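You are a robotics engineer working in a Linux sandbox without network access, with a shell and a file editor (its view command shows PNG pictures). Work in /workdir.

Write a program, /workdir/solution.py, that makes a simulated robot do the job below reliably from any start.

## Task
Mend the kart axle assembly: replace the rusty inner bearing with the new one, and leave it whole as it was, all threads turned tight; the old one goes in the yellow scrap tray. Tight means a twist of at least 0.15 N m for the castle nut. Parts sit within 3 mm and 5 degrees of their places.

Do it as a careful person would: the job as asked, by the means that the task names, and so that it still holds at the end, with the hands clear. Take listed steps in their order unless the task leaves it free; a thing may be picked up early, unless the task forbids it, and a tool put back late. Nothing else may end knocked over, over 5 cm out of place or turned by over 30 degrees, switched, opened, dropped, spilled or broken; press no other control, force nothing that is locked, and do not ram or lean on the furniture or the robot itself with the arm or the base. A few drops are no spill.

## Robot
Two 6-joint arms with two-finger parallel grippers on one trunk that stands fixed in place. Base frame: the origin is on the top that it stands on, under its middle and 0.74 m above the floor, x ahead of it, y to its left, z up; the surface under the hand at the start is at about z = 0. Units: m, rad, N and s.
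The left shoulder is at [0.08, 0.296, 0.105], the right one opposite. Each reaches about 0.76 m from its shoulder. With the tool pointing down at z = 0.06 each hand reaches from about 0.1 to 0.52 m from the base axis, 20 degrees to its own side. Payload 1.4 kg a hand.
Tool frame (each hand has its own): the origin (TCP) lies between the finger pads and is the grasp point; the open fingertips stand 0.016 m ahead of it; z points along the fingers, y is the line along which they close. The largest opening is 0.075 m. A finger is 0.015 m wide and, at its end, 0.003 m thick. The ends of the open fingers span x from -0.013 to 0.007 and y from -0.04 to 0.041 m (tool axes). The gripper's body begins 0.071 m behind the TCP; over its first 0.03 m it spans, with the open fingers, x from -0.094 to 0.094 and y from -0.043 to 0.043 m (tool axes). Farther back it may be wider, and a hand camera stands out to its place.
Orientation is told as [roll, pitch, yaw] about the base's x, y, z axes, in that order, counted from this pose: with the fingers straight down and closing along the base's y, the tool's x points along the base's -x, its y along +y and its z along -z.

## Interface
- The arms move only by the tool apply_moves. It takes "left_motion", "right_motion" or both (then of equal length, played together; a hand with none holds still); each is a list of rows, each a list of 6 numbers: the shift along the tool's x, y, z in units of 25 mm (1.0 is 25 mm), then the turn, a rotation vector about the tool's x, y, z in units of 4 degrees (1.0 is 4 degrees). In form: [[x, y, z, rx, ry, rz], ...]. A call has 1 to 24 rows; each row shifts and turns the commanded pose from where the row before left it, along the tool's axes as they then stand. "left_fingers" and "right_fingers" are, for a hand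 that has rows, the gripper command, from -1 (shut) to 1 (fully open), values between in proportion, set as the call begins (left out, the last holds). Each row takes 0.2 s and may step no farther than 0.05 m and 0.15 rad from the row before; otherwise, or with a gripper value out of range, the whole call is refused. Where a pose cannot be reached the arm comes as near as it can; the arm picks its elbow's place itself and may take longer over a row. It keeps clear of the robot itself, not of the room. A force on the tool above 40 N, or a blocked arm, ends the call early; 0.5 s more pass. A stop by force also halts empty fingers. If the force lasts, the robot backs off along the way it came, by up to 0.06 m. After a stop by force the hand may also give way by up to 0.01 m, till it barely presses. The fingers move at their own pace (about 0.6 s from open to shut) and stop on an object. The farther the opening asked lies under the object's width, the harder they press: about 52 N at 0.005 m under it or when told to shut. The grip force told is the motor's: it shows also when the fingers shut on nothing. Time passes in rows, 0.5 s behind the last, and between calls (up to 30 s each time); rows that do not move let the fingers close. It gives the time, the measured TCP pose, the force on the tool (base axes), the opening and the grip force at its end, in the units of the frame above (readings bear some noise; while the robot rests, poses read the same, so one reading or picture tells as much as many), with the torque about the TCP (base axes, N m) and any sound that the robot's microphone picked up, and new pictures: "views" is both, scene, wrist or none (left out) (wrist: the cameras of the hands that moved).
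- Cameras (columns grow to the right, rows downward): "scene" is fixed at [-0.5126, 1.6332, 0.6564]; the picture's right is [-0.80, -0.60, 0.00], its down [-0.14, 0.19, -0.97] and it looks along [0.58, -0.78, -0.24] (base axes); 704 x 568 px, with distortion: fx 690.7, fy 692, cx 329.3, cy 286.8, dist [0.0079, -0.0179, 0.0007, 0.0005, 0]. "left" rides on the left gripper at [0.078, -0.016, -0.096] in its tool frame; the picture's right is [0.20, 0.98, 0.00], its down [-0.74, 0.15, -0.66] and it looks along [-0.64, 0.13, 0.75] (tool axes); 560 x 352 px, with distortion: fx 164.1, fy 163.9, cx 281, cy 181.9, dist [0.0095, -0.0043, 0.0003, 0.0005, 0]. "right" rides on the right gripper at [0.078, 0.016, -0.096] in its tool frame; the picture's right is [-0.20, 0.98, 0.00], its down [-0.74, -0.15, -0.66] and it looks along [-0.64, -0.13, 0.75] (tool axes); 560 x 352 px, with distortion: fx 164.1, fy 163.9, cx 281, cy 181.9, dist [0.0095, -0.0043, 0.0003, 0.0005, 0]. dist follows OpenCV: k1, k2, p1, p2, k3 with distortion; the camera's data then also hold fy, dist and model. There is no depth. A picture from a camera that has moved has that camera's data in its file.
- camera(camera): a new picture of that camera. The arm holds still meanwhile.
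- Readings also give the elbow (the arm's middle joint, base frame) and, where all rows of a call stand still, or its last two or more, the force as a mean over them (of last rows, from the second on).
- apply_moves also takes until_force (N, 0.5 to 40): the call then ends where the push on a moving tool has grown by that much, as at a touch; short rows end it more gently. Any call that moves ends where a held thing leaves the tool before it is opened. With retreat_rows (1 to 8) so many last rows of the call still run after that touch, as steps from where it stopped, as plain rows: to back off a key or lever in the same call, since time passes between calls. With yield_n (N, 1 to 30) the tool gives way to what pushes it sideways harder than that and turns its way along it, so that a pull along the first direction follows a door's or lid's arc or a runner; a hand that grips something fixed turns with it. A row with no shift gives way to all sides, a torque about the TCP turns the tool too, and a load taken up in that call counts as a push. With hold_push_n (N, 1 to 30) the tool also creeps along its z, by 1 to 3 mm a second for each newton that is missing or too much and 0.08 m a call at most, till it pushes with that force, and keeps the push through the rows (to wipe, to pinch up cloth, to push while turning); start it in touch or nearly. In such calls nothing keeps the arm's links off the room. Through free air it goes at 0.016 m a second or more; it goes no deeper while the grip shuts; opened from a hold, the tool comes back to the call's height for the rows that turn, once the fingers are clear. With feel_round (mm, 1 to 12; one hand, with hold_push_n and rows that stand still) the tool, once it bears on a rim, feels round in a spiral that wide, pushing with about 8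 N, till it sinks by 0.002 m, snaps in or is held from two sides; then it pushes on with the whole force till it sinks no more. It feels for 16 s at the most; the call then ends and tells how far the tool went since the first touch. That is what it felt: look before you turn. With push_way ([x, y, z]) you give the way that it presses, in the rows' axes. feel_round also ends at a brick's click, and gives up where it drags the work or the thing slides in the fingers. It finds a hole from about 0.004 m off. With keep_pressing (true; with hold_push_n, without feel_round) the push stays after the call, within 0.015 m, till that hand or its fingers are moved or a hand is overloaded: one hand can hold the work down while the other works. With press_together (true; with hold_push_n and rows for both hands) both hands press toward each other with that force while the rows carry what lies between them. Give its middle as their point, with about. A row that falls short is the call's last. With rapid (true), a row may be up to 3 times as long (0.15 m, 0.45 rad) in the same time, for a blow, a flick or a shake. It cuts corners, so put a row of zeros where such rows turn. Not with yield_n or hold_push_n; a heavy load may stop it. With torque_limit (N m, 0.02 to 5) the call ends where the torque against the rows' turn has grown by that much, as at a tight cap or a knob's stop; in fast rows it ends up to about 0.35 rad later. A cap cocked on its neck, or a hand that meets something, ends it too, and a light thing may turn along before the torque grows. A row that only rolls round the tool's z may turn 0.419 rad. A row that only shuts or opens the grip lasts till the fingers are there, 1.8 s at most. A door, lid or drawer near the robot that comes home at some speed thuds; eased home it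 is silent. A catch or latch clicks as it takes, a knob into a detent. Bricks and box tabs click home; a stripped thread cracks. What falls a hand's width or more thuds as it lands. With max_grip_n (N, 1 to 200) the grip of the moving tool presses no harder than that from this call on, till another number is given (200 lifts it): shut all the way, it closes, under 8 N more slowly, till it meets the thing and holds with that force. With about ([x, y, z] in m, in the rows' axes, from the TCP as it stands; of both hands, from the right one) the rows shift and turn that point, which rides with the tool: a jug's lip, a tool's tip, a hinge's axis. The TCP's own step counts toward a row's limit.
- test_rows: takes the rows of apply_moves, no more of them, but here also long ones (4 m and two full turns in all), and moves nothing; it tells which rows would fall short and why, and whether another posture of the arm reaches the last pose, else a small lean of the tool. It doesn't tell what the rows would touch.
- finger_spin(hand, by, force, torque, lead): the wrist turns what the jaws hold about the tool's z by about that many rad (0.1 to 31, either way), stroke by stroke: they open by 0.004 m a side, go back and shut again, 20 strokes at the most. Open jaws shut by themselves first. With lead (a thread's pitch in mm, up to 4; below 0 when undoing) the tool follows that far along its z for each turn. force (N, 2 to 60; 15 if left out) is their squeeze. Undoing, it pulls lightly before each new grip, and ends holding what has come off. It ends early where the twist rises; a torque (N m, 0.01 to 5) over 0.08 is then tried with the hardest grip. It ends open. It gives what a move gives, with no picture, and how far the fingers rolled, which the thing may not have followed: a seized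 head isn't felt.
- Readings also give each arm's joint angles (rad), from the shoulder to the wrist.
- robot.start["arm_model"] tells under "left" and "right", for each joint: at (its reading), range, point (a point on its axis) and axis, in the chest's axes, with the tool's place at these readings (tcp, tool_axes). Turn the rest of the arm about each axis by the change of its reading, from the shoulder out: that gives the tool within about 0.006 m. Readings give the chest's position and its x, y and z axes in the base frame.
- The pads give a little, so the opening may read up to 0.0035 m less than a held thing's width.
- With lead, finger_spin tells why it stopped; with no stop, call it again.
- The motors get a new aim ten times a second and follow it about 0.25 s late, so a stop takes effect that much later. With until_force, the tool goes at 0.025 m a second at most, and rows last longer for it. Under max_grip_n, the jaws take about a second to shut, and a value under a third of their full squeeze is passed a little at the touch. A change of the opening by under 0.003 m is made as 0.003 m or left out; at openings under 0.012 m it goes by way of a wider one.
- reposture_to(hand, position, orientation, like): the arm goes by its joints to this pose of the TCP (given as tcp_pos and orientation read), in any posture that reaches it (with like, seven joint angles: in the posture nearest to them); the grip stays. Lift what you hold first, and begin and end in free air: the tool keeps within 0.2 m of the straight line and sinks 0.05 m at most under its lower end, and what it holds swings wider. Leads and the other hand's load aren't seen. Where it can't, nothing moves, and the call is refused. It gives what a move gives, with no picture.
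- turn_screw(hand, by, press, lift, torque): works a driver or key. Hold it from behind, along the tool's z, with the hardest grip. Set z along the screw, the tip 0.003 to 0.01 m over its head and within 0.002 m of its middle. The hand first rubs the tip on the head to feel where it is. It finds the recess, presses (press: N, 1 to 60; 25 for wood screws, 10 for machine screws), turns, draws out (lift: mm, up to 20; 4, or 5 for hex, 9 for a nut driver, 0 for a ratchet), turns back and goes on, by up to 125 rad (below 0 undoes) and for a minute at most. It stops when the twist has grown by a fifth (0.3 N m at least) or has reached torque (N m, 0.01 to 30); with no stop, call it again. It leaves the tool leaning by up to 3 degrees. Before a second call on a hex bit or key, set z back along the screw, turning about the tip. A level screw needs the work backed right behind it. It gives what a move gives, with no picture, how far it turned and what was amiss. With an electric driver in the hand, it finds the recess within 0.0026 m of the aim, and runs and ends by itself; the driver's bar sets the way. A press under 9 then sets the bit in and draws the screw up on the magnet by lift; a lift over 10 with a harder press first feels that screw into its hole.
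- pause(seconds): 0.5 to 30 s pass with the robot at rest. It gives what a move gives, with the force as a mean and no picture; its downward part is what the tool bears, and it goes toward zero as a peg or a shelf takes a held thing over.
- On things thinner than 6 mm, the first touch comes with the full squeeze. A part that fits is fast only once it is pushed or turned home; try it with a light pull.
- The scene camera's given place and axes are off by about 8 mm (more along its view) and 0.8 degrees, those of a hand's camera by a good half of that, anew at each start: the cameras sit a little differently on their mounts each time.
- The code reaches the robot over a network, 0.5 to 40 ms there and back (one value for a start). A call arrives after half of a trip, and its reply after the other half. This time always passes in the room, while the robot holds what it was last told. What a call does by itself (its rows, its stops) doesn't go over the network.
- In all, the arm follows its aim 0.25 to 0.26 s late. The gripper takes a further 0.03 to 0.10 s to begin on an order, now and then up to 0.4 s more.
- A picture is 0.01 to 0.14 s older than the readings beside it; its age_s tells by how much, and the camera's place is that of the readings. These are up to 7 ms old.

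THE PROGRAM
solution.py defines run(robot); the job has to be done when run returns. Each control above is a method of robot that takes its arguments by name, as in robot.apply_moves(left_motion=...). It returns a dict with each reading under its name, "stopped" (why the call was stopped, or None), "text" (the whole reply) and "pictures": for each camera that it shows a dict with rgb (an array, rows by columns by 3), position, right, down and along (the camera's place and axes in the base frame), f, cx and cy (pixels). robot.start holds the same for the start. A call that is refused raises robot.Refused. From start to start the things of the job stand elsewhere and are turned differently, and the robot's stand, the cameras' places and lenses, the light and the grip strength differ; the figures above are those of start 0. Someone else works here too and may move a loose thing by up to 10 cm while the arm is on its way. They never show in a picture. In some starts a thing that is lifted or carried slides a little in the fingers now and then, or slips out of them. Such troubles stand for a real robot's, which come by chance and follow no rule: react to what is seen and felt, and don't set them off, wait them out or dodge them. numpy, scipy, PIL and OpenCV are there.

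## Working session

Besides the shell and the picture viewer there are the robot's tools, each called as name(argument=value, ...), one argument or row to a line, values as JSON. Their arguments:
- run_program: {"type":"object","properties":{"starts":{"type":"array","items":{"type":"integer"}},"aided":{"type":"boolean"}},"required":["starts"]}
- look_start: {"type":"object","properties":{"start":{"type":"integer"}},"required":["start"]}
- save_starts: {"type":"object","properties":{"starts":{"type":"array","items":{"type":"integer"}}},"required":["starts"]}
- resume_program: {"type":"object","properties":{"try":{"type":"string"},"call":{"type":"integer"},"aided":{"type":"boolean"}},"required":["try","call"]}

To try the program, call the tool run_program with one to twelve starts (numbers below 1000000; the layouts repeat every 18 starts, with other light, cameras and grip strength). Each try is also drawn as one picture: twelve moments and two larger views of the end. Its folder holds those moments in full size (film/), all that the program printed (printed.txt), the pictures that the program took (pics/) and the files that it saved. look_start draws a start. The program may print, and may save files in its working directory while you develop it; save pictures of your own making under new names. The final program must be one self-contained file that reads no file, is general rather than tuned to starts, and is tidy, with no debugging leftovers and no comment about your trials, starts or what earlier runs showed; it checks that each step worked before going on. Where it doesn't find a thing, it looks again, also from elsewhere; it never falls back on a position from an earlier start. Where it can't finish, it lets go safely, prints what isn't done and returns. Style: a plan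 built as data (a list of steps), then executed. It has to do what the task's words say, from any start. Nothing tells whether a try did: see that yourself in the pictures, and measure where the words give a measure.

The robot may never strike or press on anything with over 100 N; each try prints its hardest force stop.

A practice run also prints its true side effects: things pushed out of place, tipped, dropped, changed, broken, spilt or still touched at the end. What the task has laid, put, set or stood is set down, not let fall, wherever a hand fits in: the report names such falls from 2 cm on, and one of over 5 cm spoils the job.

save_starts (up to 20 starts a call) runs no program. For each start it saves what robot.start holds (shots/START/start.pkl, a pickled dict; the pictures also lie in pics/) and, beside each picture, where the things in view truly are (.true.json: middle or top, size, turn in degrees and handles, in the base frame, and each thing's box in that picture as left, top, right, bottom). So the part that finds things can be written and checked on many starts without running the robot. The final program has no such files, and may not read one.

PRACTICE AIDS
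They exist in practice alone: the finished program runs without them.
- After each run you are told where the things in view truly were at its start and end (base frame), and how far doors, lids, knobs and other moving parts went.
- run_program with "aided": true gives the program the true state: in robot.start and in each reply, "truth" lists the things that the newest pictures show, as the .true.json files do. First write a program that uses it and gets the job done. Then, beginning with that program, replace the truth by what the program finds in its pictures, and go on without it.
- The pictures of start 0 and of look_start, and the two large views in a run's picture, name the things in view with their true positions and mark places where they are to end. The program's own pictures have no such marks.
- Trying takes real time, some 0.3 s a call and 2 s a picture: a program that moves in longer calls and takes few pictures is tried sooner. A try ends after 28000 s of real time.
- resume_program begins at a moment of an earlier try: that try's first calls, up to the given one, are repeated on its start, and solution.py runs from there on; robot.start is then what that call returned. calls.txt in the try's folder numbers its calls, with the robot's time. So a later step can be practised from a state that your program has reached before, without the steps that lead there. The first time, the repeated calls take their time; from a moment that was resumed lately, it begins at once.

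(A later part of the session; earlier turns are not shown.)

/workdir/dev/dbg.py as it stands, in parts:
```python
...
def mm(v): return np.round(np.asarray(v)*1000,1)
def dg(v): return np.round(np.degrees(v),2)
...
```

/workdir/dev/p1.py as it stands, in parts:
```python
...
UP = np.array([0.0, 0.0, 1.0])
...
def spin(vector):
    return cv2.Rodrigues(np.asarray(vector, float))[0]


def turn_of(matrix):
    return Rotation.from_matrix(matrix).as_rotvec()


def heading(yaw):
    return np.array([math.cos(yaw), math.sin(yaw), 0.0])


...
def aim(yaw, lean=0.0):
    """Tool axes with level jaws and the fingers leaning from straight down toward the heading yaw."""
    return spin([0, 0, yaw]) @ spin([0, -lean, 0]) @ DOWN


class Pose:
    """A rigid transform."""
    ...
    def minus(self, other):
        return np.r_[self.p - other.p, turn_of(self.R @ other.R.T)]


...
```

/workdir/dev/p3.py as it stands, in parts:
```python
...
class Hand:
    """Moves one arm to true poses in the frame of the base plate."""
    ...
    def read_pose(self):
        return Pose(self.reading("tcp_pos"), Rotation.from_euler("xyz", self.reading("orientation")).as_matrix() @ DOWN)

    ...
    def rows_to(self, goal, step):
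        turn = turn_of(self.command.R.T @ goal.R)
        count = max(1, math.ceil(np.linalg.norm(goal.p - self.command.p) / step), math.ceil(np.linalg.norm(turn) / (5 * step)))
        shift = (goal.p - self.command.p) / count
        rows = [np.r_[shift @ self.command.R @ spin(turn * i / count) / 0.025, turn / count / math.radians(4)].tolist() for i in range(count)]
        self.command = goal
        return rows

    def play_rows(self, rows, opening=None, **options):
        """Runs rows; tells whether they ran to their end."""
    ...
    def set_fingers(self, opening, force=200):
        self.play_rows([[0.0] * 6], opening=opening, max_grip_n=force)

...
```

```bash
cd /workdir && cat dev/p3.py dev/dbg.py dev/e5.py dev/e6.py
```

```text
# ---------------------------------------------------------------- one hand

class Hand:
    """Moves one arm to true poses in the frame of the base plate."""

    def __init__(self, robot, side):
        self.robot, self.side, self.reply = robot, side, robot.start
        self.chain = Chain(robot.start, side)
        self.calibration = Calibration(self.chain)
        self.q = np.array(self.reading("joint angles"))[JOINTS]
        self.play, self.slack = 0.0, np.zeros(6)
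        self.command = self.read_pose()
        self.given_seat = self.command.inverse() * View(robot.start["pictures"][side]).given
        self.load = None

    def reading(self, name):
        return self.reply[f"{self.side}_{name}"]

    @property
    def width(self):
        return self.reading("gripper_width")

    def read_pose(self):
        return Pose(self.reading("tcp_pos"), Rotation.from_euler("xyz", self.reading("orientation")).as_matrix() @ DOWN)

    def pose(self):
        return self.calibration.frames(self.q, self.play, slack=self.slack)[0] * self.read_pose()

    def foot(self):
        return self.calibration.frames(self.q, 0.0)[1][0]

    def as_read(self, pose):
        """What the motors read when the tool truly is at a pose, and the room that the joints then have."""
        q = self.q
        for _ in range(3):
            read = self.calibration.frames(q, self.play, slack=self.slack)[0].inverse() * pose
            q, room = self.chain.solve(read)
            if room == -1.0:
                break
        return read, room

    def reaches(self, pose, room=0.02):
        return self.as_read(pose)[1] >= room

    def call(self, control, **arguments):
        self.reply = {**self.reply, **getattr(self.robot, control)(**arguments)}
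        q = np.array(self.reading("joint angles"))[JOINTS]
        self.play = float(np.clip(self.play + (q[0] - self.q[0]) / 0.002, -1, 1))
        self.slack = self.slack * math.exp(-np.abs(q - self.q).max() / 0.3)
        self.q = q
        return self.reply

    def rows_to(self, goal, step):
        turn = turn_of(self.command.R.T @ goal.R)
        count = max(1, math.ceil(np.linalg.norm(goal.p - self.command.p) / step), math.ceil(np.linalg.norm(turn) / (5 * step)))
        shift = (goal.p - self.command.p) / count
        rows = [np.r_[shift @ self.command.R @ spin(turn * i / count) / 0.025, turn / count / math.radians(4)].tolist() for i in range(count)]
        self.command = goal
        return rows

    def play_rows(self, rows, opening=None, **options):
        """Runs rows; tells whether they ran to their end."""
        if opening is not None:
            options[f"{self.side}_fingers"] = float(np.clip(2 * opening / OPEN - 1, -1, 1))
        for first in range(0, len(rows), 24):
            if self.call("apply_moves", **{f"{self.side}_motion": rows[first:first + 24]}, **options)["stopped"]:
                self.command = self.read_pose()
                return False
        return True

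    def move(self, *poses, step=0.025, **options):
        return self.play_rows([row for pose in poses for row in self.rows_to(self.as_read(pose)[0], step)], **options)

    def trim(self, pose, tolerance=0.0005, tries=5):
        """Works off what the joints' friction leaves between the tool and a pose."""
        for _ in range(tries):
            error = pose.minus(self.pose())
            if np.linalg.norm(error[:3]) < tolerance and np.linalg.norm(error[3:]) < 15 * tolerance:
                break
            self.play_rows(self.rows_to(self.command.nudged(0.8 * error), 0.01))
        return np.linalg.norm(pose.p - self.pose().p)

    def set_fingers(self, opening, force=200):
        self.play_rows([[0.0] * 6], opening=opening, max_grip_n=force)

    def picture(self):
        """A picture with the camera's expected pose and the hand masked out."""
        view = View(self.call("camera", camera=self.side)["pictures"][self.side])
        view.shot = {"q": self.q, "play": self.play, "seat": self.given_seat, "tool": view.given * self.given_seat.inverse()}
        view.seat = self.calibration.seat(self.given_seat)
        view.pose = self.calibration.frames(self.q, self.play, slack=self.slack)[0] * view.shot["tool"] * view.seat
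        for body in (finger(-1, self.width), finger(1, self.width), PALM):
            view.block(body, view.seat)
        return view

    def learn_seat(self):
        shots = []
        for opening in (OPEN, 0.025, 0.05):
            self.set_fingers(opening)
            view = self.picture()
            view.blocked[:] = 0
            shots.append((view, self.given_seat, self.width))
        share, fit = fit_seat(shots)
        if share > 0.5:
            self.calibration.seat_fit = fit
            self.calibration.learn()
        return share

    def sight(self, view, drums, with_flange):
        """Corrects the calibration and the view's pose by the base plate, if that is seen."""
        expected, spread = self.calibration.expect(view.shot)
        share, count, fit = fit_stand(view, expected, spread, drums, with_flange)
        if share > 0.6:
            self.slack = self.calibration.learn(dict(view.shot, about=expected, information=fit[0], goal=fit[1]))
            view.seat = self.calibration.seat(self.given_seat)
            view.pose = self.calibration.frames(self.q, self.play, slack=self.slack)[0] * view.shot["tool"] * view.seat
        return share, count


import pickle
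np.set_printoptions(suppress=True, linewidth=200)
def mm(v): return np.round(np.asarray(v)*1000,1)
def dg(v): return np.round(np.degrees(v),2)
def truth(reply, name):
    t=[t for t in reply.get('truth',[]) if t['name']==name and 'centre' in t]
    return t[0] if t else None
def draw(view, name, *sets, S=3, centre=None, size=(200,200)):
    im=cv2.resize(view.image[:,:,::-1].astype(np.uint8),None,fx=S,fy=S,interpolation=cv2.INTER_CUBIC)
    for P,col in zip(sets,[(0,255,0),(255,0,255),(255,255,0)]):
        if len(P):
            for p in view.project(P): cv2.circle(im,tuple(((np.clip(p,-999,999)+.5)*S).astype(int)),1,col,-1)
    if centre is not None:
        u,v=np.clip(view.project(centre),[size[0]/2,size[1]/2],[560-size[0]/2,352-size[1]/2]).astype(int)
        im=im[(v-size[1]//2)*S:(v+size[1]//2)*S,(u-size[0]//2)*S:(u+size[0]//2)*S]
    if name: cv2.imwrite(name,im)
    return im

_LOGF=open('trace.txt','w'); _N=[0]; SHOTS=[]
_call=Hand.call
def _traced(self, control, **a):
    r=_call(self, control, **a); _N[0]+=1
    if control!='camera':
        e=self.read_pose().minus(self.command); p=self.pose()
        extra=[l for l in r['text'].split('\n') if not l.startswith(('left','right','time','chest','head','truth','pictures'))]
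        opt={k:(len(v) if k.endswith('motion') else v) for k,v in a.items()}
        print(_N[0],self.side[0],r['time'],'at',mm(p.p),'yaw',dg(math.atan2(-p.R[0,1],p.R[1,1])),'lag',mm(e[:3]),np.round(dg(e[3:]),1),'F',self.reading('force'),'T',self.reading('ft_torque'),'w',round(self.width*1000,1),str(list(opt.values()))[:50],' | '.join(extra)[:200],file=_LOGF,flush=True)
    else: print(_N[0],self.side[0],'picture',file=_LOGF,flush=True)
    return r
Hand.call=_traced
_picture=Hand.picture
def _kept(self):
    v=_picture(self); v.truth=self.reply.get('truth'); v.n=_N[0]; v.width=self.width; SHOTS.append(v); return v
Hand.picture=_kept
def dump():
    pickle.dump([dict(n=v.n,rgb=v.image.astype(np.uint8),K=v.K,dist=v.dist,p=v.pose.p,R=v.pose.R,seat=(v.seat.p,v.seat.R),truth=v.truth,blocked=v.blocked,width=v.width,tag=getattr(v,'tag','')) for v in SHOTS],open('shots.pkl','wb'))
def brief(reply,H,*names):
    for t in reply.get('truth',[]):
        if 'centre' in t and any(n in t['name'] for n in names): print('   T',t['name'],mm(np.array(t['centre'])-H),mm(t['size']),'yaw',t['yaw'],'tilt',t['tilt'],mm(t['foot_top_z']))
def prep(robot):
    H=np.array(truth(robot.start,'kart hub')['centre']); H[2]=0
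    h=Hand(robot,'right'); h.calibration.origin=Pose(-H)
    f=h.foot(); az=math.atan2(-f[1],-f[0]); u=heading(az); v=heading(az+math.pi/2)
    h.move(Pose(h.pose().p+[-0.08,0,0.07],aim(0,0.3)), Pose(-0.06*u+UP*0.19,aim(az,0.25)))
    h.learn_seat(); h.set_fingers(OPEN)
    drums=[(0,0,0.027,0.045,0.136),(0,0,0.05,0.0437,0.047)]
    for du,dv,z,dy,t in [(-0.06,0,0.19,0,0.25),(0.01,0,0.19,0,0.3),(-0.02,0.08,0.17,-0.6,0.15),(-0.02,-0.08,0.17,0.7,0.15),(-0.09,-0.09,0.06,0,0.3),(-0.09,0,0.12,0,0.0),(0,0,0.17,0,0.35)]:
        g=Pose(du*u+dv*v+UP*z,aim(az+dy,t))
        if z<0.1: h.move(Pose(at(h.pose().p,0.17),g.R), Pose(at(g.p,0.17),g.R), g)
        else: h.move(Pose(at(h.pose().p,0.18),aim(az,0.3)), g)
        h.sight(h.picture(),drums,True)
    return h,H,az,u,v,drums
def run(robot):
    h,H,az,u,v,drums=prep(robot)
    g=Pose(UP*0.118,aim(az,0.35))
    h.move(g,step=0.01); h.trim(g)
    h.set_fingers(0)
    for i in range(8): h.play_rows(h.rows_to(h.command.shifted(UP*0.002),0.01))
    h.move(g.shifted(UP*0.07))
    p=Pose(-0.15*v+0.03*u+UP*0.19,g.R); h.move(p)
    h.move(Pose(at(p.p,0.045),g.R)); h.move(Pose(at(p.p,0.028),g.R),step=0.004)
    h.set_fingers(OPEN); h.move(p)
    # nut: flats face yaw -90+60k ?
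    y0=math.radians(0); L=0.3; z=0.112+0.017
    def N(y,z): return Pose(UP*z-heading(y)*0.004,aim(y,L))
    ya,yb=math.radians(-30),math.radians(90)
    h.move(N(ya,0.165),opening=0.036); h.sight(h.picture(),drums,True); h.trim(N(ya,0.15))
    h.move(N(ya,z),step=0.008); h.trim(N(ya,z))
    for k in range(14):
        h.set_fingers(0)
        h.move(*[N(y,z+0.0005) for y in np.linspace(ya,yb,15)[1:]],step=0.03) if k else [h.move(N(y,z)) for y in np.radians([-27,-24,-21,-18,-14,-10,0,20,55,90])]
        h.set_fingers(0.036)
        w=h.picture(); t=truth(h.reply,'castle nut')
        if t: print(k,t['centre'][2],t['foot_top_z'],t['yaw'],t['tilt']); z=t['foot_top_z'][0]+0.018
        h.move(*[N(y,z) for y in np.linspace(yb,ya,15)[1:]],step=0.03)
    dump()
def prep(robot):
    H=np.array(truth(robot.start,'kart hub')['centre']); H[2]=0
    h=Hand(robot,'right'); h.calibration.origin=Pose(-H)
    f=h.foot(); az=math.atan2(-f[1],-f[0]); u=heading(az); v=heading(az+math.pi/2)
    h.move(Pose(h.pose().p+[-0.08,0,0.07],aim(0,0.3)), Pose(-0.06*u+UP*0.19,aim(az,0.25)))
    h.learn_seat(); h.set_fingers(OPEN)
    drums=[(0,0,0.027,0.045,0.136),(0,0,0.05,0.0437,0.047)]
    for du,dv,z,dy,t in [(-0.06,0,0.19,0,0.25),(0.01,0,0.19,0,0.3),(-0.02,0.08,0.17,-0.6,0.15),(-0.02,-0.08,0.17,0.7,0.15),(-0.09,-0.09,0.06,0,0.3),(-0.09,0,0.12,0,0.0),(0,0,0.17,0,0.35)]:
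        g=Pose(du*u+dv*v+UP*z,aim(az+dy,t))
        if z<0.1: h.move(Pose(at(h.pose().p,0.17),g.R), Pose(at(g.p,0.17),g.R), g)
        else: h.move(Pose(at(h.pose().p,0.18),aim(az,0.3)), g)
        h.sight(h.picture(),drums,True)
    return h,H,az,u,v,drums

def run(robot):
    h,H,az,u,v,drums=prep(robot)
    def G(xy,zlow,y=az,L=0.3): return Pose(at(xy,zlow+0.0172)-heading(y)*0.002,aim(y,L))
    def park(xy,zlow,y=az,op=OPEN):
        z=h.pose().p[2]-0.0172
        h.move(G(xy,z,y)); h.picture().tag='held'; h.move(G(xy,zlow+0.015,y)); h.move(G(xy,zlow-0.005,y),step=0.004); print('down',mm(h.pose().p[2]-0.0172-zlow))
        h.set_fingers(op); h.move(G(xy,zlow+0.04,y)); h.picture().tag='parked'; h.move(G(xy,0.15,y))
    def take(zlow,op,ztop):
        h.move(G((0,0),0.14),opening=op); print(h.sight(h.picture(),drums,len(drums)>1)); brief(h.reply,H,'bearing','collar','hub','spacer','sleeve','axle ')
        h.move(G((0,0),zlow+0.01),step=0.01); h.move(G((0,0),zlow),step=0.005); h.trim(G((0,0),zlow),0.0007)
        h.set_fingers(0); print('width',h.width); h.picture().tag='grip'
        h.move(G((0,0),ztop),step=0.006); h.picture().tag='over'
    take(0.1,OPEN,0.16); park(-0.15*v+0.06*u,0.015)
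    drums[0]=(0,0,0.026,0.045,0.126)
    z=0.112; ya,yb=math.radians(0),math.radians(120)
    h.move(G((0,0),0.145,ya),opening=0.036); h.sight(h.picture(),drums,True)
    h.move(G((0,0),z,ya),step=0.008); h.trim(G((0,0),z,ya))
    for k in range(34):
        h.set_fingers(0); z0=h.pose().p[2]; w0=h.width
        h.move(*[G((0,0),z+0.006,y) for y in np.linspace(ya,yb+0.015,15)[1:]],step=0.03)
        if k>18: h.picture(); brief(h.reply,H,'nut'); print(k,w0,mm(h.pose().p[2]-z0),h.reading('force'))
        if h.pose().p[2]-z0>0.002: break
        z+=0.0005
        h.move(G((0,0),z,yb),opening=0.036)
        h.move(*[G((0,0),z,y) for y in np.linspace(yb,ya,15)[1:]],step=0.03); h.trim(G((0,0),z,ya),0.001,2)
    h.move(G((0,0),0.14,yb),step=0.005); h.move(G((0,0),0.14)); h.picture().tag='over'
    park(-0.14*v-0.0*u,0.001,op=0.04)
    take(0.1025,0.04,0.14); park(-0.14*v-0.06*u,0.0015,op=0.04)
    take(0.0945,0.055,0.15); park(0.13*v-0.06*u,0.0095,op=0.055)
    take(0.066,0.066,0.17); park(0.14*v+0.06*u,0.028,op=0.066)
    drums[:]=[(0,0,0.022,0,0.09)]
    h.move(G(-0.08*u,0.15),G(-0.08*u,0.06)); h.sight(h.picture(),drums,False); h.move(G(-0.08*u,0.15))
    take(0.066,0.045,0.17); park(-0.13*u-0.06*v,0.03,op=0.045)
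    h.move(G(-0.08*u,0.15),G(-0.08*u,0.06)); h.sight(h.picture(),drums,False); brief(h.reply,H,'bearing','collar','hub','spacer','sleeve','axle ','nut')
    h.move(G(-0.03*u,0.14),G(0.03*u,0.14)); h.sight(h.picture(),drums,False)
    h.move(Pose([0,-0.0,0.17],aim(0,0.1)),opening=0.042)
    l=Hand(robot,'left'); l.calibration.origin=Pose(-H)
    l.move(Pose([-0.05,0.3,0.17],aim(0,0.2)),Pose([-0.02,0.12,0.2],aim(-1.57,0.7))); l.picture().tag='side'
    dump()
```

```bash
cd /workdir && ls runs/009_start1 runs/009_start1/pics | head -80; cut -c1-230 runs/009_start1/trace.txt | sed -n 40,110p
```

```text
runs/009_start1:
calls.txt
film
film.png
pics
printed.txt
shots.pkl
solution.py
trace.txt

runs/009_start1/pics:
000_left.json
000_left.png
000_right.json
000_right.png
000_scene.json
000_scene.png
003_right.json
003_right.png
006_right.json
006_right.png
008_right.json
008_right.png
011_right.json
011_right.png
013_right.json
013_right.png
016_right.json
016_right.png
018_right.json
018_right.png
021_right.json
021_right.png
023_right.json
023_right.png
025_right.json
025_right.png
028_right.json
028_right.png
036_right.json
036_right.png
038_right.json
038_right.png
040_right.json
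040_right.png
046_right.json
046_right.png
050_right.json
050_right.png
216_right.json
216_right.png
223_right.json
223_right.png
228_right.json
228_right.png
230_right.json
230_right.png
235_right.json
235_right.png
238_right.json
238_right.png
246_right.json
246_right.png
248_right.json
248_right.png
250_right.json
250_right.png
257_right.json
257_right.png
260_right.json
260_right.png
269_right.json
269_right.png
271_right.json
271_right.png
273_right.json
273_right.png
279_right.json
279_right.png
282_right.json
40 r picture
41 r 41.5 at [149.4 -57.2 171.2] yaw 48.45 lag [-0.8 -1.5  4.2] [ 0.  -0.7 -0. ] F [-5.8, -2.7, -3.5] T [0.0, -0.05, -0.01] w 75.0 [4] 
42 r 43.7 at [  0.8   2.6 162.3] yaw -0.14 lag [1.8 3.4 0.1] [-0.   0.1  0.1] F [4.4, 4.2, 3.7] T [0.03, 0.08, 0.05] w 35.9 [7, -0.040000000000000036] 
43 r picture
44 r 45.3 at [ -2.1   0.8 128.9] yaw -0.15 lag [-0.   0.9 -0.6] [-0.4  0.4 -0.1] F [1.7, 2.8, 2.2] T [-0.05, 0.01, -0.02] w 35.9 [5] 
45 r 46.0 at [ -2.2   0.5 128.5] yaw -0.15 lag [-0.3  1.3 -1. ] [-0.3  0.4 -0.2] F [1.8, 2.2, 1.6] T [-0.01, 0.03, 0.04] w 35.9 [1] 
46 r 46.7 at [ -2.1  -0.1 128.3] yaw 0.17 lag [-0.   0.9 -1.8] [-0.3  0.5 -0.1] F [0.9, 1.4, 0.3] T [0.01, 0.03, -0.06] w 35.9 [1] 
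47 r 47.4 at [ -2.3  -0.2 129.5] yaw 0.17 lag [-0.6  0.9 -1.2] [-0.2  0.3  0.1] F [1.0, 2.8, 0.7] T [0.02, 0.0, -0.03] w 35.9 [1] 
48 r 48.1 at [ -2.4  -0.1 129.4] yaw 0.23 lag [-0.7  0.7 -1.1] [-0.   0.2  0.2] F [0.5, 0.8, 0.7] T [0.0, 0.03, -0.02] w 35.9 [1] 
49 r 49.1 at [ -2.    0.2 129.4] yaw 0.15 lag [-0.6  1.2 -1.1] [0.1 0.3 0.2] F [1.2, 2.3, 1.1] T [-0.05, 0.04, -0.03] w 22.9 [1, 200, -1.0] 
50 r 54.5 at [  1.4  -3.7 130. ] yaw 103.36 lag [ 1.8 -3.1 -4.7] [  0.2   0.1 -17.9] F [-6.2, -5.3, -8.5] T [0.24, -0.61, -0.12] w 22.9 [24] 
51 r 55.8 at [  1.6  -2.9 129.9] yaw 120.73 lag [ 1.4 -2.  -5.4] [-1.  -0.7 -0.4] F [-4.2, -5.0, -6.6] T [0.26, -0.51, -0.06] w 22.9 [4] 
52 r 57.0 at [  2.3  -1.3 129.3] yaw 120.38 lag [ 1.2  0.5 -0.3] [-0.4 -0.6  0.3] F [0.8, 1.3, 0.8] T [-0.02, -0.05, 0.02] w 35.9 [1, -0.040000000000000036] 
53 r 61.5 at [ -1.8  -1.8 129.8] yaw -0.12 lag [-0.8 -1.1  0.2] [ 0.2 -0.   0.1] F [-1.8, -3.3, -2.5] T [0.03, 0.0, 0.06] w 35.9 [19] 
54 r 62.2 at [ -2.4  -0.9 129.3] yaw -0.12 lag [-1.3 -1.6 -0.2] [ 0.4 -0.   0. ] F [-1.1, -3.1, -2.8] T [0.04, 0.0, 0.02] w 35.9 [1] 
55 r 62.9 at [ -1.8   0.3 129.9] yaw -0.05 lag [-1.  -1.1 -0. ] [0.4 0.1 0. ] F [-0.9, -2.6, -2.1] T [0.05, 0.03, 0.01] w 35.9 [1] 
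56 r 63.8 at [ -1.7   1.  130. ] yaw -0.0 lag [-0.9 -0.4  0.2] [0.6 0.2 0.1] F [-1.1, -2.9, -0.1] T [0.03, 0.0, 0.01] w 22.9 [1, 200, -1.0] 
57 r 69.2 at [  0.7  -2.7 130.8] yaw 103.4 lag [ 1.2 -2.1 -4.2] [  0.6   0.  -17.8] F [-2.0, -0.4, -1.7] T [-0.01, -0.11, -0.08] w 22.9 [24] 
58 r 70.5 at [  1.   -2.6 130.7] yaw 120.66 lag [ 0.9 -1.7 -4.9] [-0.7 -0.6 -0.5] F [-2.9, -2.2, -3.5] T [0.09, -0.21, -0.07] w 22.9 [4] 
59 r 71.3 at [  1.3  -1.  130.6] yaw 120.36 lag [0.2 0.8 0.5] [-0.1 -0.4  0.3] F [-1.3, -0.7, -1.6] T [0.02, -0.11, 0.03] w 35.9 [1, -0.040000000000000036] 
60 r 75.7 at [ -2.6  -2.2 129.7] yaw -0.12 lag [-1.5 -1.5 -0.4] [0.6 0.2 0.2] F [-1.5, -2.2, -0.6] T [0.03, 0.0, 0.05] w 35.9 [19] 
61 r 76.4 at [ -0.9  -0.5 130. ] yaw -0.09 lag [-0.3 -1.6 -0.6] [0.2 0.2 0. ] F [-1.4, -2.4, -1.7] T [0.04, 0.02, 0.07] w 35.9 [1] 
62 r 77.1 at [ -2.   -0.3 130.2] yaw 0.02 lag [-0.6 -1.7 -0.7] [0.1 0.3 0.1] F [-3.0, -5.4, -2.8] T [0.05, 0.05, 0.11] w 35.9 [1] 
63 r 78.0 at [ -1.8   1.1 130.2] yaw 0.11 lag [-0.4 -0.3 -0.6] [0.4 0.3 0.2] F [1.2, -0.5, 0.0] T [0.07, 0.04, 0.01] w 22.9 [1, 200, -1.0] 
64 r 83.4 at [  0.6  -2.5 130.5] yaw 103.42 lag [ 1.1 -1.9 -5. ] [  0.7   0.2 -17.8] F [-2.3, -2.1, -6.2] T [0.13, -0.2, -0.1] w 22.9 [24] 
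65 r 84.8 at [  1.3  -2.5 130.7] yaw 121.14 lag [ 1.1 -1.6 -5.5] [-0.6 -0.5 -0. ] F [-4.6, -2.0, -5.4] T [0.33, -0.44, -0.02] w 22.9 [4] 
66 r 85.5 at [  3.   -2.  129.6] yaw 120.47 lag [ 2.  -0.3 -1. ] [-0.1 -0.7  0.4] F [0.2, -0.3, 0.1] T [-0.01, -0.04, 0.03] w 35.9 [1, -0.040000000000000036] 
67 r 89.9 at [ -2.1  -1.5 129.4] yaw -0.09 lag [-1.  -0.8 -1.2] [ 0.6 -0.   0.2] F [-0.8, -3.2, -2.0] T [0.03, -0.03, 0.08] w 35.9 [19] 
68 r 90.6 at [ -1.2  -0.5 131.2] yaw 0.14 lag [-0.2 -0.9 -0.5] [ 0.6 -0.1  0.3] F [-0.3, -3.3, -2.7] T [0.06, -0.02, 0.05] w 35.9 [1] 
69 r 91.3 at [ -2.1  -0.3 131. ] yaw -0.1 lag [-0.5 -1.1 -0.4] [ 0.5 -0.2  0.2] F [-0.3, -2.8, -1.9] T [0.03, -0.03, 0.01] w 35.9 [1] 
70 r 92.2 at [ -1.8   0.9 131.3] yaw 0.08 lag [-0.  -0.1 -0. ] [ 0.9 -0.2  0.3] F [-0.9, -0.8, 0.8] T [0.04, 0.01, -0.02] w 22.9 [1, 200, -1.0] 
71 r 97.7 at [  0.8  -3.  131.5] yaw 103.55 lag [ 1.1 -2.3 -4.5] [  0.8   0.4 -17.6] F [-2.7, -1.5, -4.1] T [-0.21, -0.01, -0.1] w 22.9 [24] 
72 r 99.0 at [  1.4  -2.7 131.8] yaw 120.69 lag [ 1.  -1.6 -4.8] [-0.2 -0.6 -0.4] F [-2.7, -2.9, -5.3] T [0.14, -0.33, -0.07] w 22.9 [4] 
73 r 99.8 at [  2.7  -1.7 131.1] yaw 120.26 lag [1.7 0.1 0.1] [ 0.  -0.7  0.2] F [-2.3, 0.1, -1.0] T [-0.03, -0.09, -0.04] w 35.9 [1, -0.040000000000000036] 
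74 r 104.2 at [ -2.6  -3.  130.4] yaw 0.13 lag [-1.6 -2.3 -0.7] [0.5 0.1 0.4] F [-2.0, -4.2, -3.4] T [0.04, 0.01, 0.09] w 35.9 [19] 
75 r 104.9 at [ -1.9  -0.9 130.5] yaw -0.11 lag [-1.3 -2.5 -1.3] [0.7 0.3 0.3] F [-0.8, -2.5, -1.4] T [0.05, 0.05, 0.02] w 35.9 [1] 
76 r 105.7 at [ -2.3  -0.6 131. ] yaw -0.0 lag [-1.6 -2.9 -1.4] [0.9 0.5 0.3] F [-1.7, -3.5, -1.6] T [0.01, 0.01, 0.1] w 35.9 [1] 
77 r 106.6 at [ -2.1   1.1 131.2] yaw 0.06 lag [-1.5 -1.2 -1.1] [1.  0.2 0.3] F [-1.4, -3.0, -0.6] T [0.12, 0.07, 0.09] w 22.9 [1, 200, -1.0] 
78 r 112.0 at [  1.   -3.  131.6] yaw 103.72 lag [ 1.6 -2.5 -4.9] [  0.7   0.3 -17.5] F [-3.2, -1.5, -3.6] T [-0.05, -0.29, -0.08] w 22.9 [24] 
79 r 113.3 at [  1.3  -2.8 131.8] yaw 120.54 lag [ 1.2 -1.9 -5.2] [-0.2 -0.7 -0.6] F [-1.8, -0.3, -1.5] T [-0.16, -0.09, -0.05] w 22.9 [4] 
80 r 114.5 at [  2.2  -1.7 131.8] yaw 120.19 lag [1.2 0.1 0.4] [ 0.3 -0.8  0.2] F [0.2, 1.3, 1.3] T [-0.06, -0.01, -0.01] w 35.9 [1, -0.040000000000000036] 
81 r 118.9 at [ -1.3  -3.  130.5] yaw -0.28 lag [-0.2 -2.4 -1.1] [ 0.6  0.  -0. ] F [-2.1, -4.4, -2.1] T [0.04, -0.02, 0.09] w 35.9 [19] 
82 r 119.6 at [ -2.4  -0.9 131.1] yaw 0.06 lag [-0.9 -2.5 -1.5] [0.8 0.2 0.1] F [-2.0, -3.0, -1.7] T [0.09, 0.01, -0.01] w 35.9 [1] 
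83 r 120.4 at [ -2.1   0.1 131.6] yaw 0.06 lag [-0.8 -2.2 -1.4] [1.  0.2 0.2] F [-0.7, -3.3, -1.7] T [0.04, 0.04, 0.02] w 35.9 [1] 
84 r 121.3 at [ -1.7   1.  132. ] yaw 0.13 lag [-0.4 -1.3 -1.1] [0.8 0.4 0.2] F [-1.0, -2.4, 0.0] T [0.19, -0.11, 0.01] w 22.9 [1, 200, -1.0] 
85 r 126.7 at [  0.1  -2.6 132.5] yaw 103.37 lag [ 0.7 -2.  -4.4] [  1.3   0.5 -17.8] F [-1.9, -2.4, -3.3] T [0.19, -0.06, -0.07] w 22.9 [24] 
86 r 128.0 at [  0.7  -2.4 132.5] yaw 120.72 lag [ 0.6 -1.5 -5. ] [-0.  -0.5 -0.4] F [-2.9, -3.1, -3.4] T [0.22, -0.12, -0.04] w 22.9 [4] 
87 r 129.2 at [  2.6  -1.8 132.5] yaw 120.43 lag [ 1.6 -0.1  0.5] [ 0.2 -0.8  0.4] F [-0.1, 1.0, 0.4] T [-0.05, -0.01, 0.03] w 35.9 [1, -0.040000000000000036] 
88 r 133.7 at [ -1.   -3.2 130.9] yaw 0.02 lag [ 0.1 -2.6 -1.2] [ 0.6 -0.   0.3] F [-1.1, -4.5, -2.0] T [0.05, 0.04, 0.05] w 35.9 [19] 
89 r 134.5 at [ -2.6  -0.4 131.7] yaw 0.0 lag [-0.8 -2.2 -1.6] [0.8 0.2 0.3] F [-2.5, -5.2, -3.4] T [0.06, 0.04, 0.0] w 35.9 [1] 
90 r 135.4 at [ -1.9   1.  131.9] yaw -0.19 lag [-0.2 -0.8 -1.3] [ 1.  -0.1  0.1] F [-0.1, -3.1, -0.5] T [0.02, 0.11, 0.0] w 22.9 [1, 200, -1.0] 
91 r 140.8 at [  0.5  -3.1 132.5] yaw 103.38 lag [ 1.1 -2.6 -4.9] [  1.2   0.4 -17.8] F [-2.6, -2.8, -1.6] T [0.18, -0.05, -0.06] w 22.9 [24] 
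92 r 142.1 at [  0.9  -2.4 132.5] yaw 120.82 lag [ 0.8 -1.5 -5.5] [ 0.1 -0.4 -0.3] F [-0.1, -0.8, -0.3] T [0.13, -0.05, -0.03] w 22.9 [4] 
93 r 143.4 at [  2.8  -2.  132.1] yaw 120.34 lag [ 1.8 -0.3 -0.4] [ 0.3 -0.6  0.3] F [1.4, 1.5, 1.7] T [-0.05, -0.02, 0.03] w 35.9 [1, -0.040000000000000036] 
94 r 147.8 at [ -1.5  -2.9 130.2] yaw -0.04 lag [-0.4 -2.2 -2.3] [ 0.7 -0.2  0.2] F [-2.1, -3.4, -1.9] T [0.07, 0.02, 0.07] w 35.9 [19] 
95 r 148.5 at [ -1.3  -0.3 132.7] yaw -0.18 lag [ 0.2 -1.9 -2. ] [ 1.  -0.1  0. ] F [1.2, -0.3, -0.6] T [0.01, 0.02, 0.07] w 35.9 [1] 
96 r 149.4 at [ -1.2   1.  132.7] yaw -0.13 lag [ 0.2 -0.5 -2. ] [ 1.2 -0.1  0.1] F [-0.4, -2.3, -0.2] T [0.1, 0.14, 0.03] w 22.9 [1, 200, -1.0] 
97 r 154.8 at [  0.2  -2.3 133. ] yaw 103.67 lag [ 0.8 -1.8 -4.9] [  1.5   0.7 -17.5] F [-2.9, -3.5, -5.2] T [0.25, -0.22, -0.07] w 22.9 [24] 
98 r 156.1 at [  0.9  -2.3 132.8] yaw 120.88 lag [ 0.9 -1.4 -5.6] [ 0.5 -0.3 -0.2] F [-4.4, -3.3, -3.0] T [0.0, -0.06, -0.09] w 22.9 [4] 
99 r 156.9 at [  2.   -1.6 132.8] yaw 120.28 lag [ 1.1  0.1 -0.1] [ 0.6 -0.5  0.3] F [1.5, 3.3, 2.9] T [-0.02, 0.02, 0.0] w 35.9 [1, -0.040000000000000036] 
100 r 161.3 at [ -0.8  -3.6 130.7] yaw 0.11 lag [ 0.3 -3.  -2.2] [ 0.8 -0.2  0.4] F [-1.5, -4.5, -3.0] T [0.07, 0.01, 0.03] w 35.9 [19] 
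101 r 162.0 at [ -1.8  -0.3 133.1] yaw -0.2 lag [ 0.2 -2.4 -2.1] [0.7 0.1 0.1] F [0.7, 0.2, 0.1] T [0.03, 0.0, 0.0] w 35.9 [1] 
102 r 162.9 at [ -1.2   0.8 133.3] yaw -0.11 lag [ 0.8 -1.3 -1.8] [ 1.  -0.   0.2] F [1.1, 1.2, 1.2] T [-0.03, 0.06, 0.02] w 22.9 [1, 200, -1.0] 
103 r 168.4 at [  0.1  -1.9 133.7] yaw 103.66 lag [ 0.6 -1.4 -4.6] [  1.6   0.7 -17.5] F [-5.8, -4.2, -6.8] T [0.27, -0.25, -0.08] w 22.9 [24] 
104 r 169.7 at [  1.4  -2.4 133.6] yaw 120.65 lag [ 1.3 -1.6 -5.3] [ 0.5 -0.3 -0.4] F [-2.1, -1.9, -3.1] T [0.04, -0.09, -0.05] w 22.9 [4] 
105 r 171.0 at [  1.8  -2.4 132.4] yaw 120.22 lag [ 0.9 -0.7 -1.1] [ 0.6 -0.3  0.2] F [1.2, 1.3, 0.5] T [-0.03, 0.01, 0.02] w 35.9 [1, -0.040000000000000036] 
106 r 175.4 at [ -1.4  -2.6 131.2] yaw -0.1 lag [-0.3 -2.  -2.3] [ 1.1 -0.   0.2] F [-1.2, -3.1, -1.6] T [0.0, 0.03, 0.08] w 35.9 [19] 
107 r 176.1 at [ -1.3  -1.2 133. ] yaw 0.14 lag [ 0.2 -2.5 -2.6] [ 1.  -0.1  0.3] F [-1.4, -5.4, -4.1] T [0.07, 0.03, 0.1] w 35.9 [1] 
108 r 176.8 at [ -2.    0.1 132.9] yaw 0.24 lag [-0.1 -2.1 -3.3] [ 1.1 -0.2  0.5] F [-1.2, -3.4, -1.2] T [0.04, 0.04, 0.06] w 35.9 [1] 
109 r 177.7 at [ -1.3   1.2 133.3] yaw 0.0 lag [ 0.6 -1.  -3. ] [ 0.9 -0.1  0.3] F [-0.8, -3.8, 0.8] T [0.22, 0.01, 0.07] w 22.9 [1, 200, -1.0] 
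110 r 183.2 at [  0.5  -2.6 133.8] yaw 103.18 lag [ 1.1 -2.2 -4.9] [  1.9   0.6 -18. ] F [-1.4, -0.3, -1.5] T [-0.14, 0.29, -0.07] w 22.9 [24] 
```

View /workdir/start0/pics/000_scene.png

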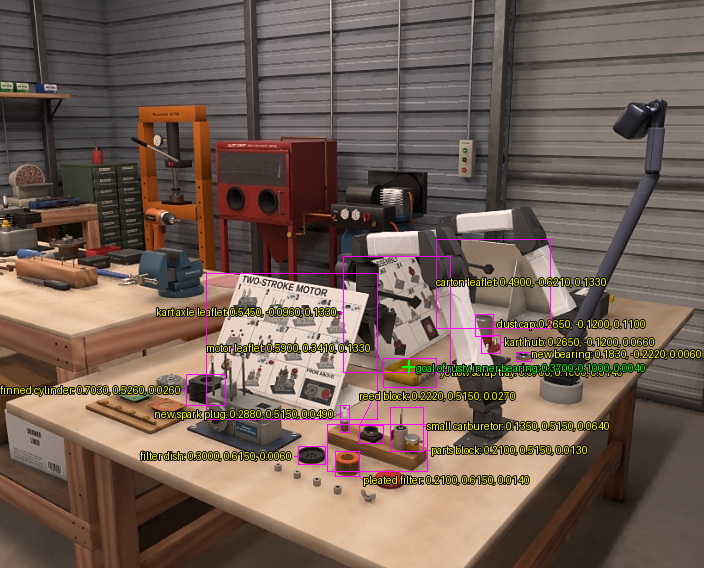

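```bash
cd /workdir && sed -n 60,70p runs/009_start1/calls.txt | cut -c1-700; python3 - <<'E'
import pickle
s=pickle.load(open('shots/1/start.pkl','rb'))
print(s.keys()); print(s['text'][:3000]); print(s['arm_model']['right'])
E
```

```text
60 75.7 s apply_moves
61 76.4 s apply_moves
62 77.1 s apply_moves
63 78.0 s apply_moves
64 83.4 s apply_moves
65 84.8 s apply_moves
66 85.5 s apply_moves
67 89.9 s apply_moves
68 90.6 s apply_moves
69 91.3 s apply_moves
70 92.2 s apply_moves
dict_keys(['stopped', 'text', 'time', 'left_tcp_pos', 'left_orientation', 'left_force', 'left_ft_torque', 'left_gripper_width', 'left_gripper_force', 'left_joint angles', 'left_elbow', 'right_tcp_pos', 'right_orientation', 'right_force', 'right_ft_torque', 'right_gripper_width', 'right_gripper_force', 'right_joint angles', 'right_elbow', 'chest position', 'chest axes', 'head pan, tilt', 'pictures', 'arm_model'])
time: 0.0
left_tcp_pos: [0.3054, 0.2963, 0.1208]
left_orientation: [-0.007, 0.009, 0.0]
left_force: [-0.5, 0.0, 0.0]
left_ft_torque: [0.03, 0.0, 0.01]
left_gripper_width: 0.075
left_gripper_force: 0.0
left_joint angles: [0.009, 0.073, 0.0, 1.768, 1.309, 1.564, 0.009]
left_elbow: [0.0991, 0.2999, 0.3682]
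right_tcp_pos: [0.3978, -0.2953, 0.1208]
right_orientation: [0.009, 0.024, 0.002]
right_force: [0.1, 1.6, -0.7]
right_ft_torque: [0.02, -0.02, -0.02]
right_gripper_width: 0.075
right_gripper_force: 0.1
right_joint angles: [0.009, 0.454, 0.0, 1.286, 1.424, 1.56, 0.007]
right_elbow: [0.1962, -0.2989, 0.342]
chest position: [-0.0, -0.0002, 0.1049]
chest axes: [[1.0, 0.0, 0.0], [0.0, 1.0, 0.0], [0.0, 0.0, 1.0]]
head pan, tilt: [0.347, 1.138]
{'at': [0.00855, 0.45448, 0.0, 1.28631, 1.42506, 1.5612, 0.0075], 'range': [[-2.58309, 3.01942], [-1.53589, 2.05949], [0.0, 0.0], [0.03491, 3.05433], [-1.53589, 1.53589], [0.03491, 3.10669], [-2.05949, 2.05949]], 'point': [[0.06, -0.3, -0.0409], [0.08, -0.2998, 0.0], [0.08, -0.2998, 0.0], [0.1959, -0.2988, 0.2372], [0.4475, -0.2966, 0.2549], [0.4852, -0.2963, 0.18], [0.4449, -0.2963, 0.1457]], 'axis': [[0.0, 0.0, 1.0], [-0.0086, 1.0, 0.0], [0.0, 0.0, 0.0], [-0.0086, 1.0, 0.0], [-0.0086, 1.0, 0.0], [-0.9997, -0.0086, 0.0241], [-0.0242, 0.0094, -0.9997]], 'slides': [False, False, False, False, False, False, False], 'tcp': [0.3977, -0.2952, 0.0158], 'tool_axes': [[-0.9997, -0.0012, 0.0242], [-0.0009, 1.0, 0.0095], [-0.0242, 0.0094, -0.9997]]}
```

```bash
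cd /workdir && cat > dev/e7.py <<'E'
def run(robot):
    h=Hand(robot,'right')
    c=np.array([0.27,-0.1,0])
    def G(z,y,L=0.3): return Pose(c+UP*z-heading(y)*0.002,aim(y,L))
    def go(*poses,step=0.025,dec=None):
        rows=[r for p in poses for r in h.rows_to(p,step)]
        if dec is not None: rows=np.round(rows,dec).tolist()
        h.play_rows(rows)
    def rep(tag):
        e=h.read_pose().minus(h.command); print(tag,mm(e[:3]),dg(e[3:]))
    go(Pose(h.read_pose().p+[-0.08,0,0.07],aim(0,0.3)),G(0.19,0.75))
    ya,yb=0.0,2.09
    go(G(0.19,yb)); go(*[G(0.19,y) for y in np.linspace(yb,ya,15)[1:]],step=0.04); rep('a0')
    for k in range(8):
        go(*[G(0.19,y) for y in np.linspace(ya,yb,16)[1:]],step=0.03)
        go(*[G(0.19,y) for y in np.linspace(yb,ya,16)[1:]],step=0.03)
        if k%2: rep('same rows')
    for k in range(8):
        go(*[G(0.19,y) for y in np.linspace(ya,yb,24)[1:]],step=0.03)
        go(*[G(0.19,y) for y in np.linspace(yb,ya,16)[1:]],step=0.03)
        if k%2: rep('diff rows')
    for k in range(8):
        go(*[G(0.19,y) for y in np.linspace(ya,yb,16)[1:]],step=0.03)
        for i in range(3): h.play_rows([[0.0]*6])
        go(*[G(0.19,y) for y in np.linspace(yb,ya,16)[1:]],step=0.03)
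        if k%2: rep('idle calls')
    for k in range(8):
        go(*[G(0.19,y) for y in np.linspace(ya,yb,16)[1:]],step=0.03)
        h.set_fingers(0.036); 
        go(*[G(0.19,y) for y in np.linspace(yb,ya,16)[1:]],step=0.03)
        if k%2: rep('fingers')
        h.set_fingers(0.02)
E
cat dev/p1.py dev/p2.py dev/p3.py dev/dbg.py dev/e7.py > solution.py
```

```text
(no output)
```

run_program(
  starts=[1],
  aided=true,
)

```text
start 1: the program ran to its end; ended at 281 s after 107 calls; force stops 0; side effects: none; picture: runs/010_start1/film.png
truly, at the start (base frame, m): new bearing middle [0.124, -0.026, 0.006], turned 114.0 degrees; kart hub middle [0.265, -0.07, 0.066], turned -90.0 degrees; dust cap middle [0.265, -0.07, 0.11], turned -90.0 degrees; yellow scrap tray top [0.37, 0.15, 0.004], turned -90.0 degrees; yellow scrap tray middle [0.37, 0.15, 0.014], turned -90.0 degrees; new spark plug middle [0.288, 0.565, 0.049], turned 180.0 degrees; reed block middle [0.222, 0.565, 0.027], turned 180.0 degrees; carton leaflet middle [0.49, -0.571, 0.133], turned 0.0 degrees; parts block middle [0.21, 0.565, 0.013], turned 180.0 degrees; motor leaflet middle [0.59, 0.391, 0.133], turned 180.0 degrees; small carburetor middle [0.135, 0.565, 0.064], turned 180.0 degrees; kart axle leaflet middle [0.601, -0.028, 0.133], turned -79.0 degrees; filter dish middle [0.3, 0.665, 0.006], turned 180.0 degrees; pleated filter middle [0.21, 0.665, 0.014], turned 180.0 degrees; filter cover middle [0.12, 0.655, 0.005], turned 180.0 degrees
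truly, at the end (base frame, m): new bearing middle [0.124, -0.026, 0.006], turned 114.0 degrees; kart hub middle [0.265, -0.07, 0.066], turned -90.0 degrees; dust cap middle [0.265, -0.07, 0.11], turned -90.0 degrees; yellow scrap tray top [0.37, 0.15, 0.004], turned -90.0 degrees; yellow scrap tray middle [0.37, 0.15, 0.014], turned -90.0 degrees; new spark plug middle [0.288, 0.565, 0.049], turned 180.0 degrees; reed block middle [0.222, 0.565, 0.027], turned 180.0 degrees; parts block middle [0.21, 0.565, 0.013], turned 180.0 degrees; motor leaflet middle [0.59, 0.391, 0.133], turned 180.0 degrees; small carburetor middle [0.135, 0.565, 0.064], turned 180.0 degrees; kart axle leaflet middle [0.601, -0.028, 0.133], turned -79.0 degrees; filter dish middle [0.3, 0.665, 0.006], turned 180.0 degrees; pleated filter middle [0.21, 0.665, 0.014], turned 180.0 degrees; filter cover middle [0.12, 0.655, 0.005], turned 180.0 degrees
a0 [ 0.1 -1.  -0.3] [ 0.22 -0.11  0.24]
same rows [-1.1 -1.8  0.1] [-0.    0.4   0.23]
same rows [-1.8 -3.5  0.2] [0.16 0.   0.17]
same rows [-2.6 -3.2 -1.3] [0.38 0.29 0.4 ]
same rows [-2.9 -4.2 -0.3] [0.16 0.06 0.17]
diff rows [-3.5 -6.   0.2] [ 0.27  0.06 -0.03]
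diff rows [-3.8 -6.5 -1. ] [ 0.22  0.52 -0.16]
diff rows [-4.7 -6.9 -0.5] [ 0.61  0.68 -0.45]
diff rows [-3.4 -7.8 -0.7] [ 0.55  0.68 -0.92]
idle calls [-5.4 -8.1 -0.4] [ 0.39  0.68 -0.97]
idle calls [-4.5 -9.9 -0.7] [ 0.39  0.23 -0.97]
idle calls [ -5.6 -10.8  -1.1] [ 0.28  0.69 -0.89]
idle calls [ -5.8 -11.9  -1.2] [ 0.28  0.4  -0.83]
fingers [ -6.4 -11.9   0.1] [ 0.23  0.69 -0.96]
fingers [ -7.  -13.4   0. ] [ 0.28  0.4  -1.12]
fingers [ -8.1 -13.4  -0.7] [ 0.5   0.57 -0.77]
fingers [ -8.5 -14.9  -1.2] [ 0.28  0.69 -0.72]
```

```bash
cd /workdir && cat > tmp/drift.py <<'E'
exec(open('dev/p1.py').read())
np.set_printoptions(suppress=True)
c=np.array([0.27,-0.1,0])
def G(z,y,L=0.3): return Pose(c+UP*z-heading(y)*0.002,aim(y,L))
def rows(a,b):
    turn=turn_of(a.R.T@b.R); return np.r_[(b.p-a.p)@a.R/0.025,turn/math.radians(4)]
for dec in (1,2,3,4,9):
  for mode in ('before','mid','after'):
    P=G(0.19,0); out=[]
    def play(ys):
        global P
        for a,b in zip(ys[:-1],ys[1:]):
            r=np.round(rows(G(0.19,a),G(0.19,b)),dec); w=r[3:]*math.radians(4)
            Rm={'before':P.R,'mid':P.R@spin(w/2),'after':P.R@spin(w)}[mode]
            P=Pose(P.p+Rm@r[:3]*0.025,P.R@spin(w))
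    for n in (16,24):
        P=G(0.19,0)
        for k in range(8): play(np.linspace(0,2.09,n)); play(np.linspace(2.09,0,16))
        e=P.minus(G(0.19,0)); out+= [np.round(e[:3]*1000,1),np.round(np.degrees(e[3:]),2)]
    print(dec,mode,*out)
E
python3 tmp/drift.py
```

```text
1 before [0. 0. 0.] [-0. -0.  0.] [0. 0. 0.] [  6.08  10.68 -25.51]
1 mid [0. 0. 0.] [-0. -0.  0.] [0. 0. 0.] [  6.08  10.68 -25.51]
1 after [0. 0. 0.] [-0. -0.  0.] [0. 0. 0.] [  6.08  10.68 -25.51]
2 before [-1.7 -3.  -0. ] [-0.  0.  0.] [  9.4 -10.    0.2] [-0.88 -1.53 -5.01]
2 mid [-0.  0.  0.] [-0.  0.  0.] [11.3 -7.   0.2] [-0.88 -1.53 -5.01]
2 after [1.7 3.  0. ] [-0.  0.  0.] [13.2 -4.1  0.2] [-0.88 -1.53 -5.01]
3 before [0.5 0.8 1.8] [ 0.  0. -0.] [-1.1 -0.2  0.9] [ 0.13  0.22 -0.44]
3 mid [2.4 4.1 1.8] [ 0.  0. -0.] [0.6 2.4 0.9] [ 0.13  0.22 -0.44]
3 after [4.3 7.4 1.8] [ 0.  0. -0.] [2.4 5.  0.9] [ 0.13  0.22 -0.44]
4 before [-0.1 -0.2  0.1] [-0.  0.  0.] [ 0.1 -0.2  0. ] [0.01 0.02 0.01]
4 mid [1.8 3.1 0.1] [-0.  0.  0.] [1.7 2.5 0. ] [0.01 0.02 0.01]
4 after [3.7 6.4 0.1] [-0.  0.  0.] [3.4 5.2 0. ] [0.01 0.02 0.01]
9 before [-0. -0. -0.] [ 0. -0.  0.] [ 0. -0. -0.] [-0. -0. -0.]
9 mid [ 1.9  3.3 -0. ] [ 0. -0.  0.] [ 1.6  2.7 -0. ] [-0. -0. -0.]
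9 after [ 3.9  6.6 -0. ] [ 0. -0.  0.] [ 3.3  5.4 -0. ] [-0. -0. -0.]
```

```bash
cd /workdir && cat > tmp/drift.py <<'E'
exec(open('dev/p1.py').read())
np.set_printoptions(suppress=True)
c=np.array([0.27,-0.1,0])
def G(z,y,L=0.3): return Pose(c+UP*z-heading(y)*0.002,aim(y,L))
def rows(a,b):
    turn=turn_of(a.R.T@b.R); return np.r_[(b.p-a.p)@a.R,turn]
print('obs (-2.7,-3.4,0) 0 ; (-0.5,-3.6,-0.4) (0.39,0.62,-1.09)')
for name,f in [('m4r3',lambda r:np.r_[np.round(r[:3],4),np.round(r[3:],3)]),('m4r4',lambda r:np.round(r,4)),('m5r5',lambda r:np.round(r,5)),
   ('u3',lambda r:np.round(r/np.r_[[.025]*3,[math.radians(4)]*3],3)*np.r_[[.025]*3,[math.radians(4)]*3]),
   ('mm1deg1',lambda r:np.r_[np.round(r[:3],4),np.radians(np.round(np.degrees(r[3:]),1))]),('mm1deg2',lambda r:np.r_[np.round(r[:3],4),np.radians(np.round(np.degrees(r[3:]),2))]),
   ('x1.003',lambda r:np.r_[r[:3],r[3:]*0.07/math.radians(4)])]:
    P=G(0.19,0); out=[]
    def play(ys):
        global P
        for a,b in zip(ys[:-1],ys[1:]):
            r=f(rows(G(0.19,a),G(0.19,b))); w=r[3:]
            P=Pose(P.p+P.R@r[:3],P.R@spin(w))
    for n in (16,24):
        P=G(0.19,0)
        for k in range(8): play(np.linspace(0,2.09,n)); play(np.linspace(2.09,0,16))
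        e=P.minus(G(0.19,0)); out+= [np.round(e[:3]*1000,1),np.round(np.degrees(e[3:]),2)]
    print(name,*out)
E
python3 tmp/drift.py
```

```text
obs (-2.7,-3.4,0) 0 ; (-0.5,-3.6,-0.4) (0.39,0.62,-1.09)
m4r3 [-2.1 -3.6 -0. ] [ 0.  0. -0.] [-1.1 -3.5  0. ] [0.75 1.3  3.44]
m4r4 [-2.1 -3.6  0. ] [ 0.  0. -0.] [-1.1 -3.3  0. ] [0.13 0.23 0.05]
m5r5 [ 0.3  0.4 -0.9] [-0.  0. -0.] [-0.2  0.6  0.1] [-0.03 -0.05 -0.03]
u3 [0.5 0.8 1.8] [ 0.  0. -0.] [-1.1 -0.2  0.9] [ 0.13  0.22 -0.44]
mm1deg1 [-2.1 -3.6  0. ] [-0. -0.  0.] [-1.1 -3.5 -0.3] [-5.74 -9.9   4.11]
mm1deg2 [-2.1 -3.6 -0. ] [-0.  0. -0.] [-1.1 -3.3  0. ] [ 0.2   0.35 -1.02]
x1.003 [-0. -0.  0.] [-0.  0. -0.] [-0. -0.  0.] [ 0. -0.  0.]
```

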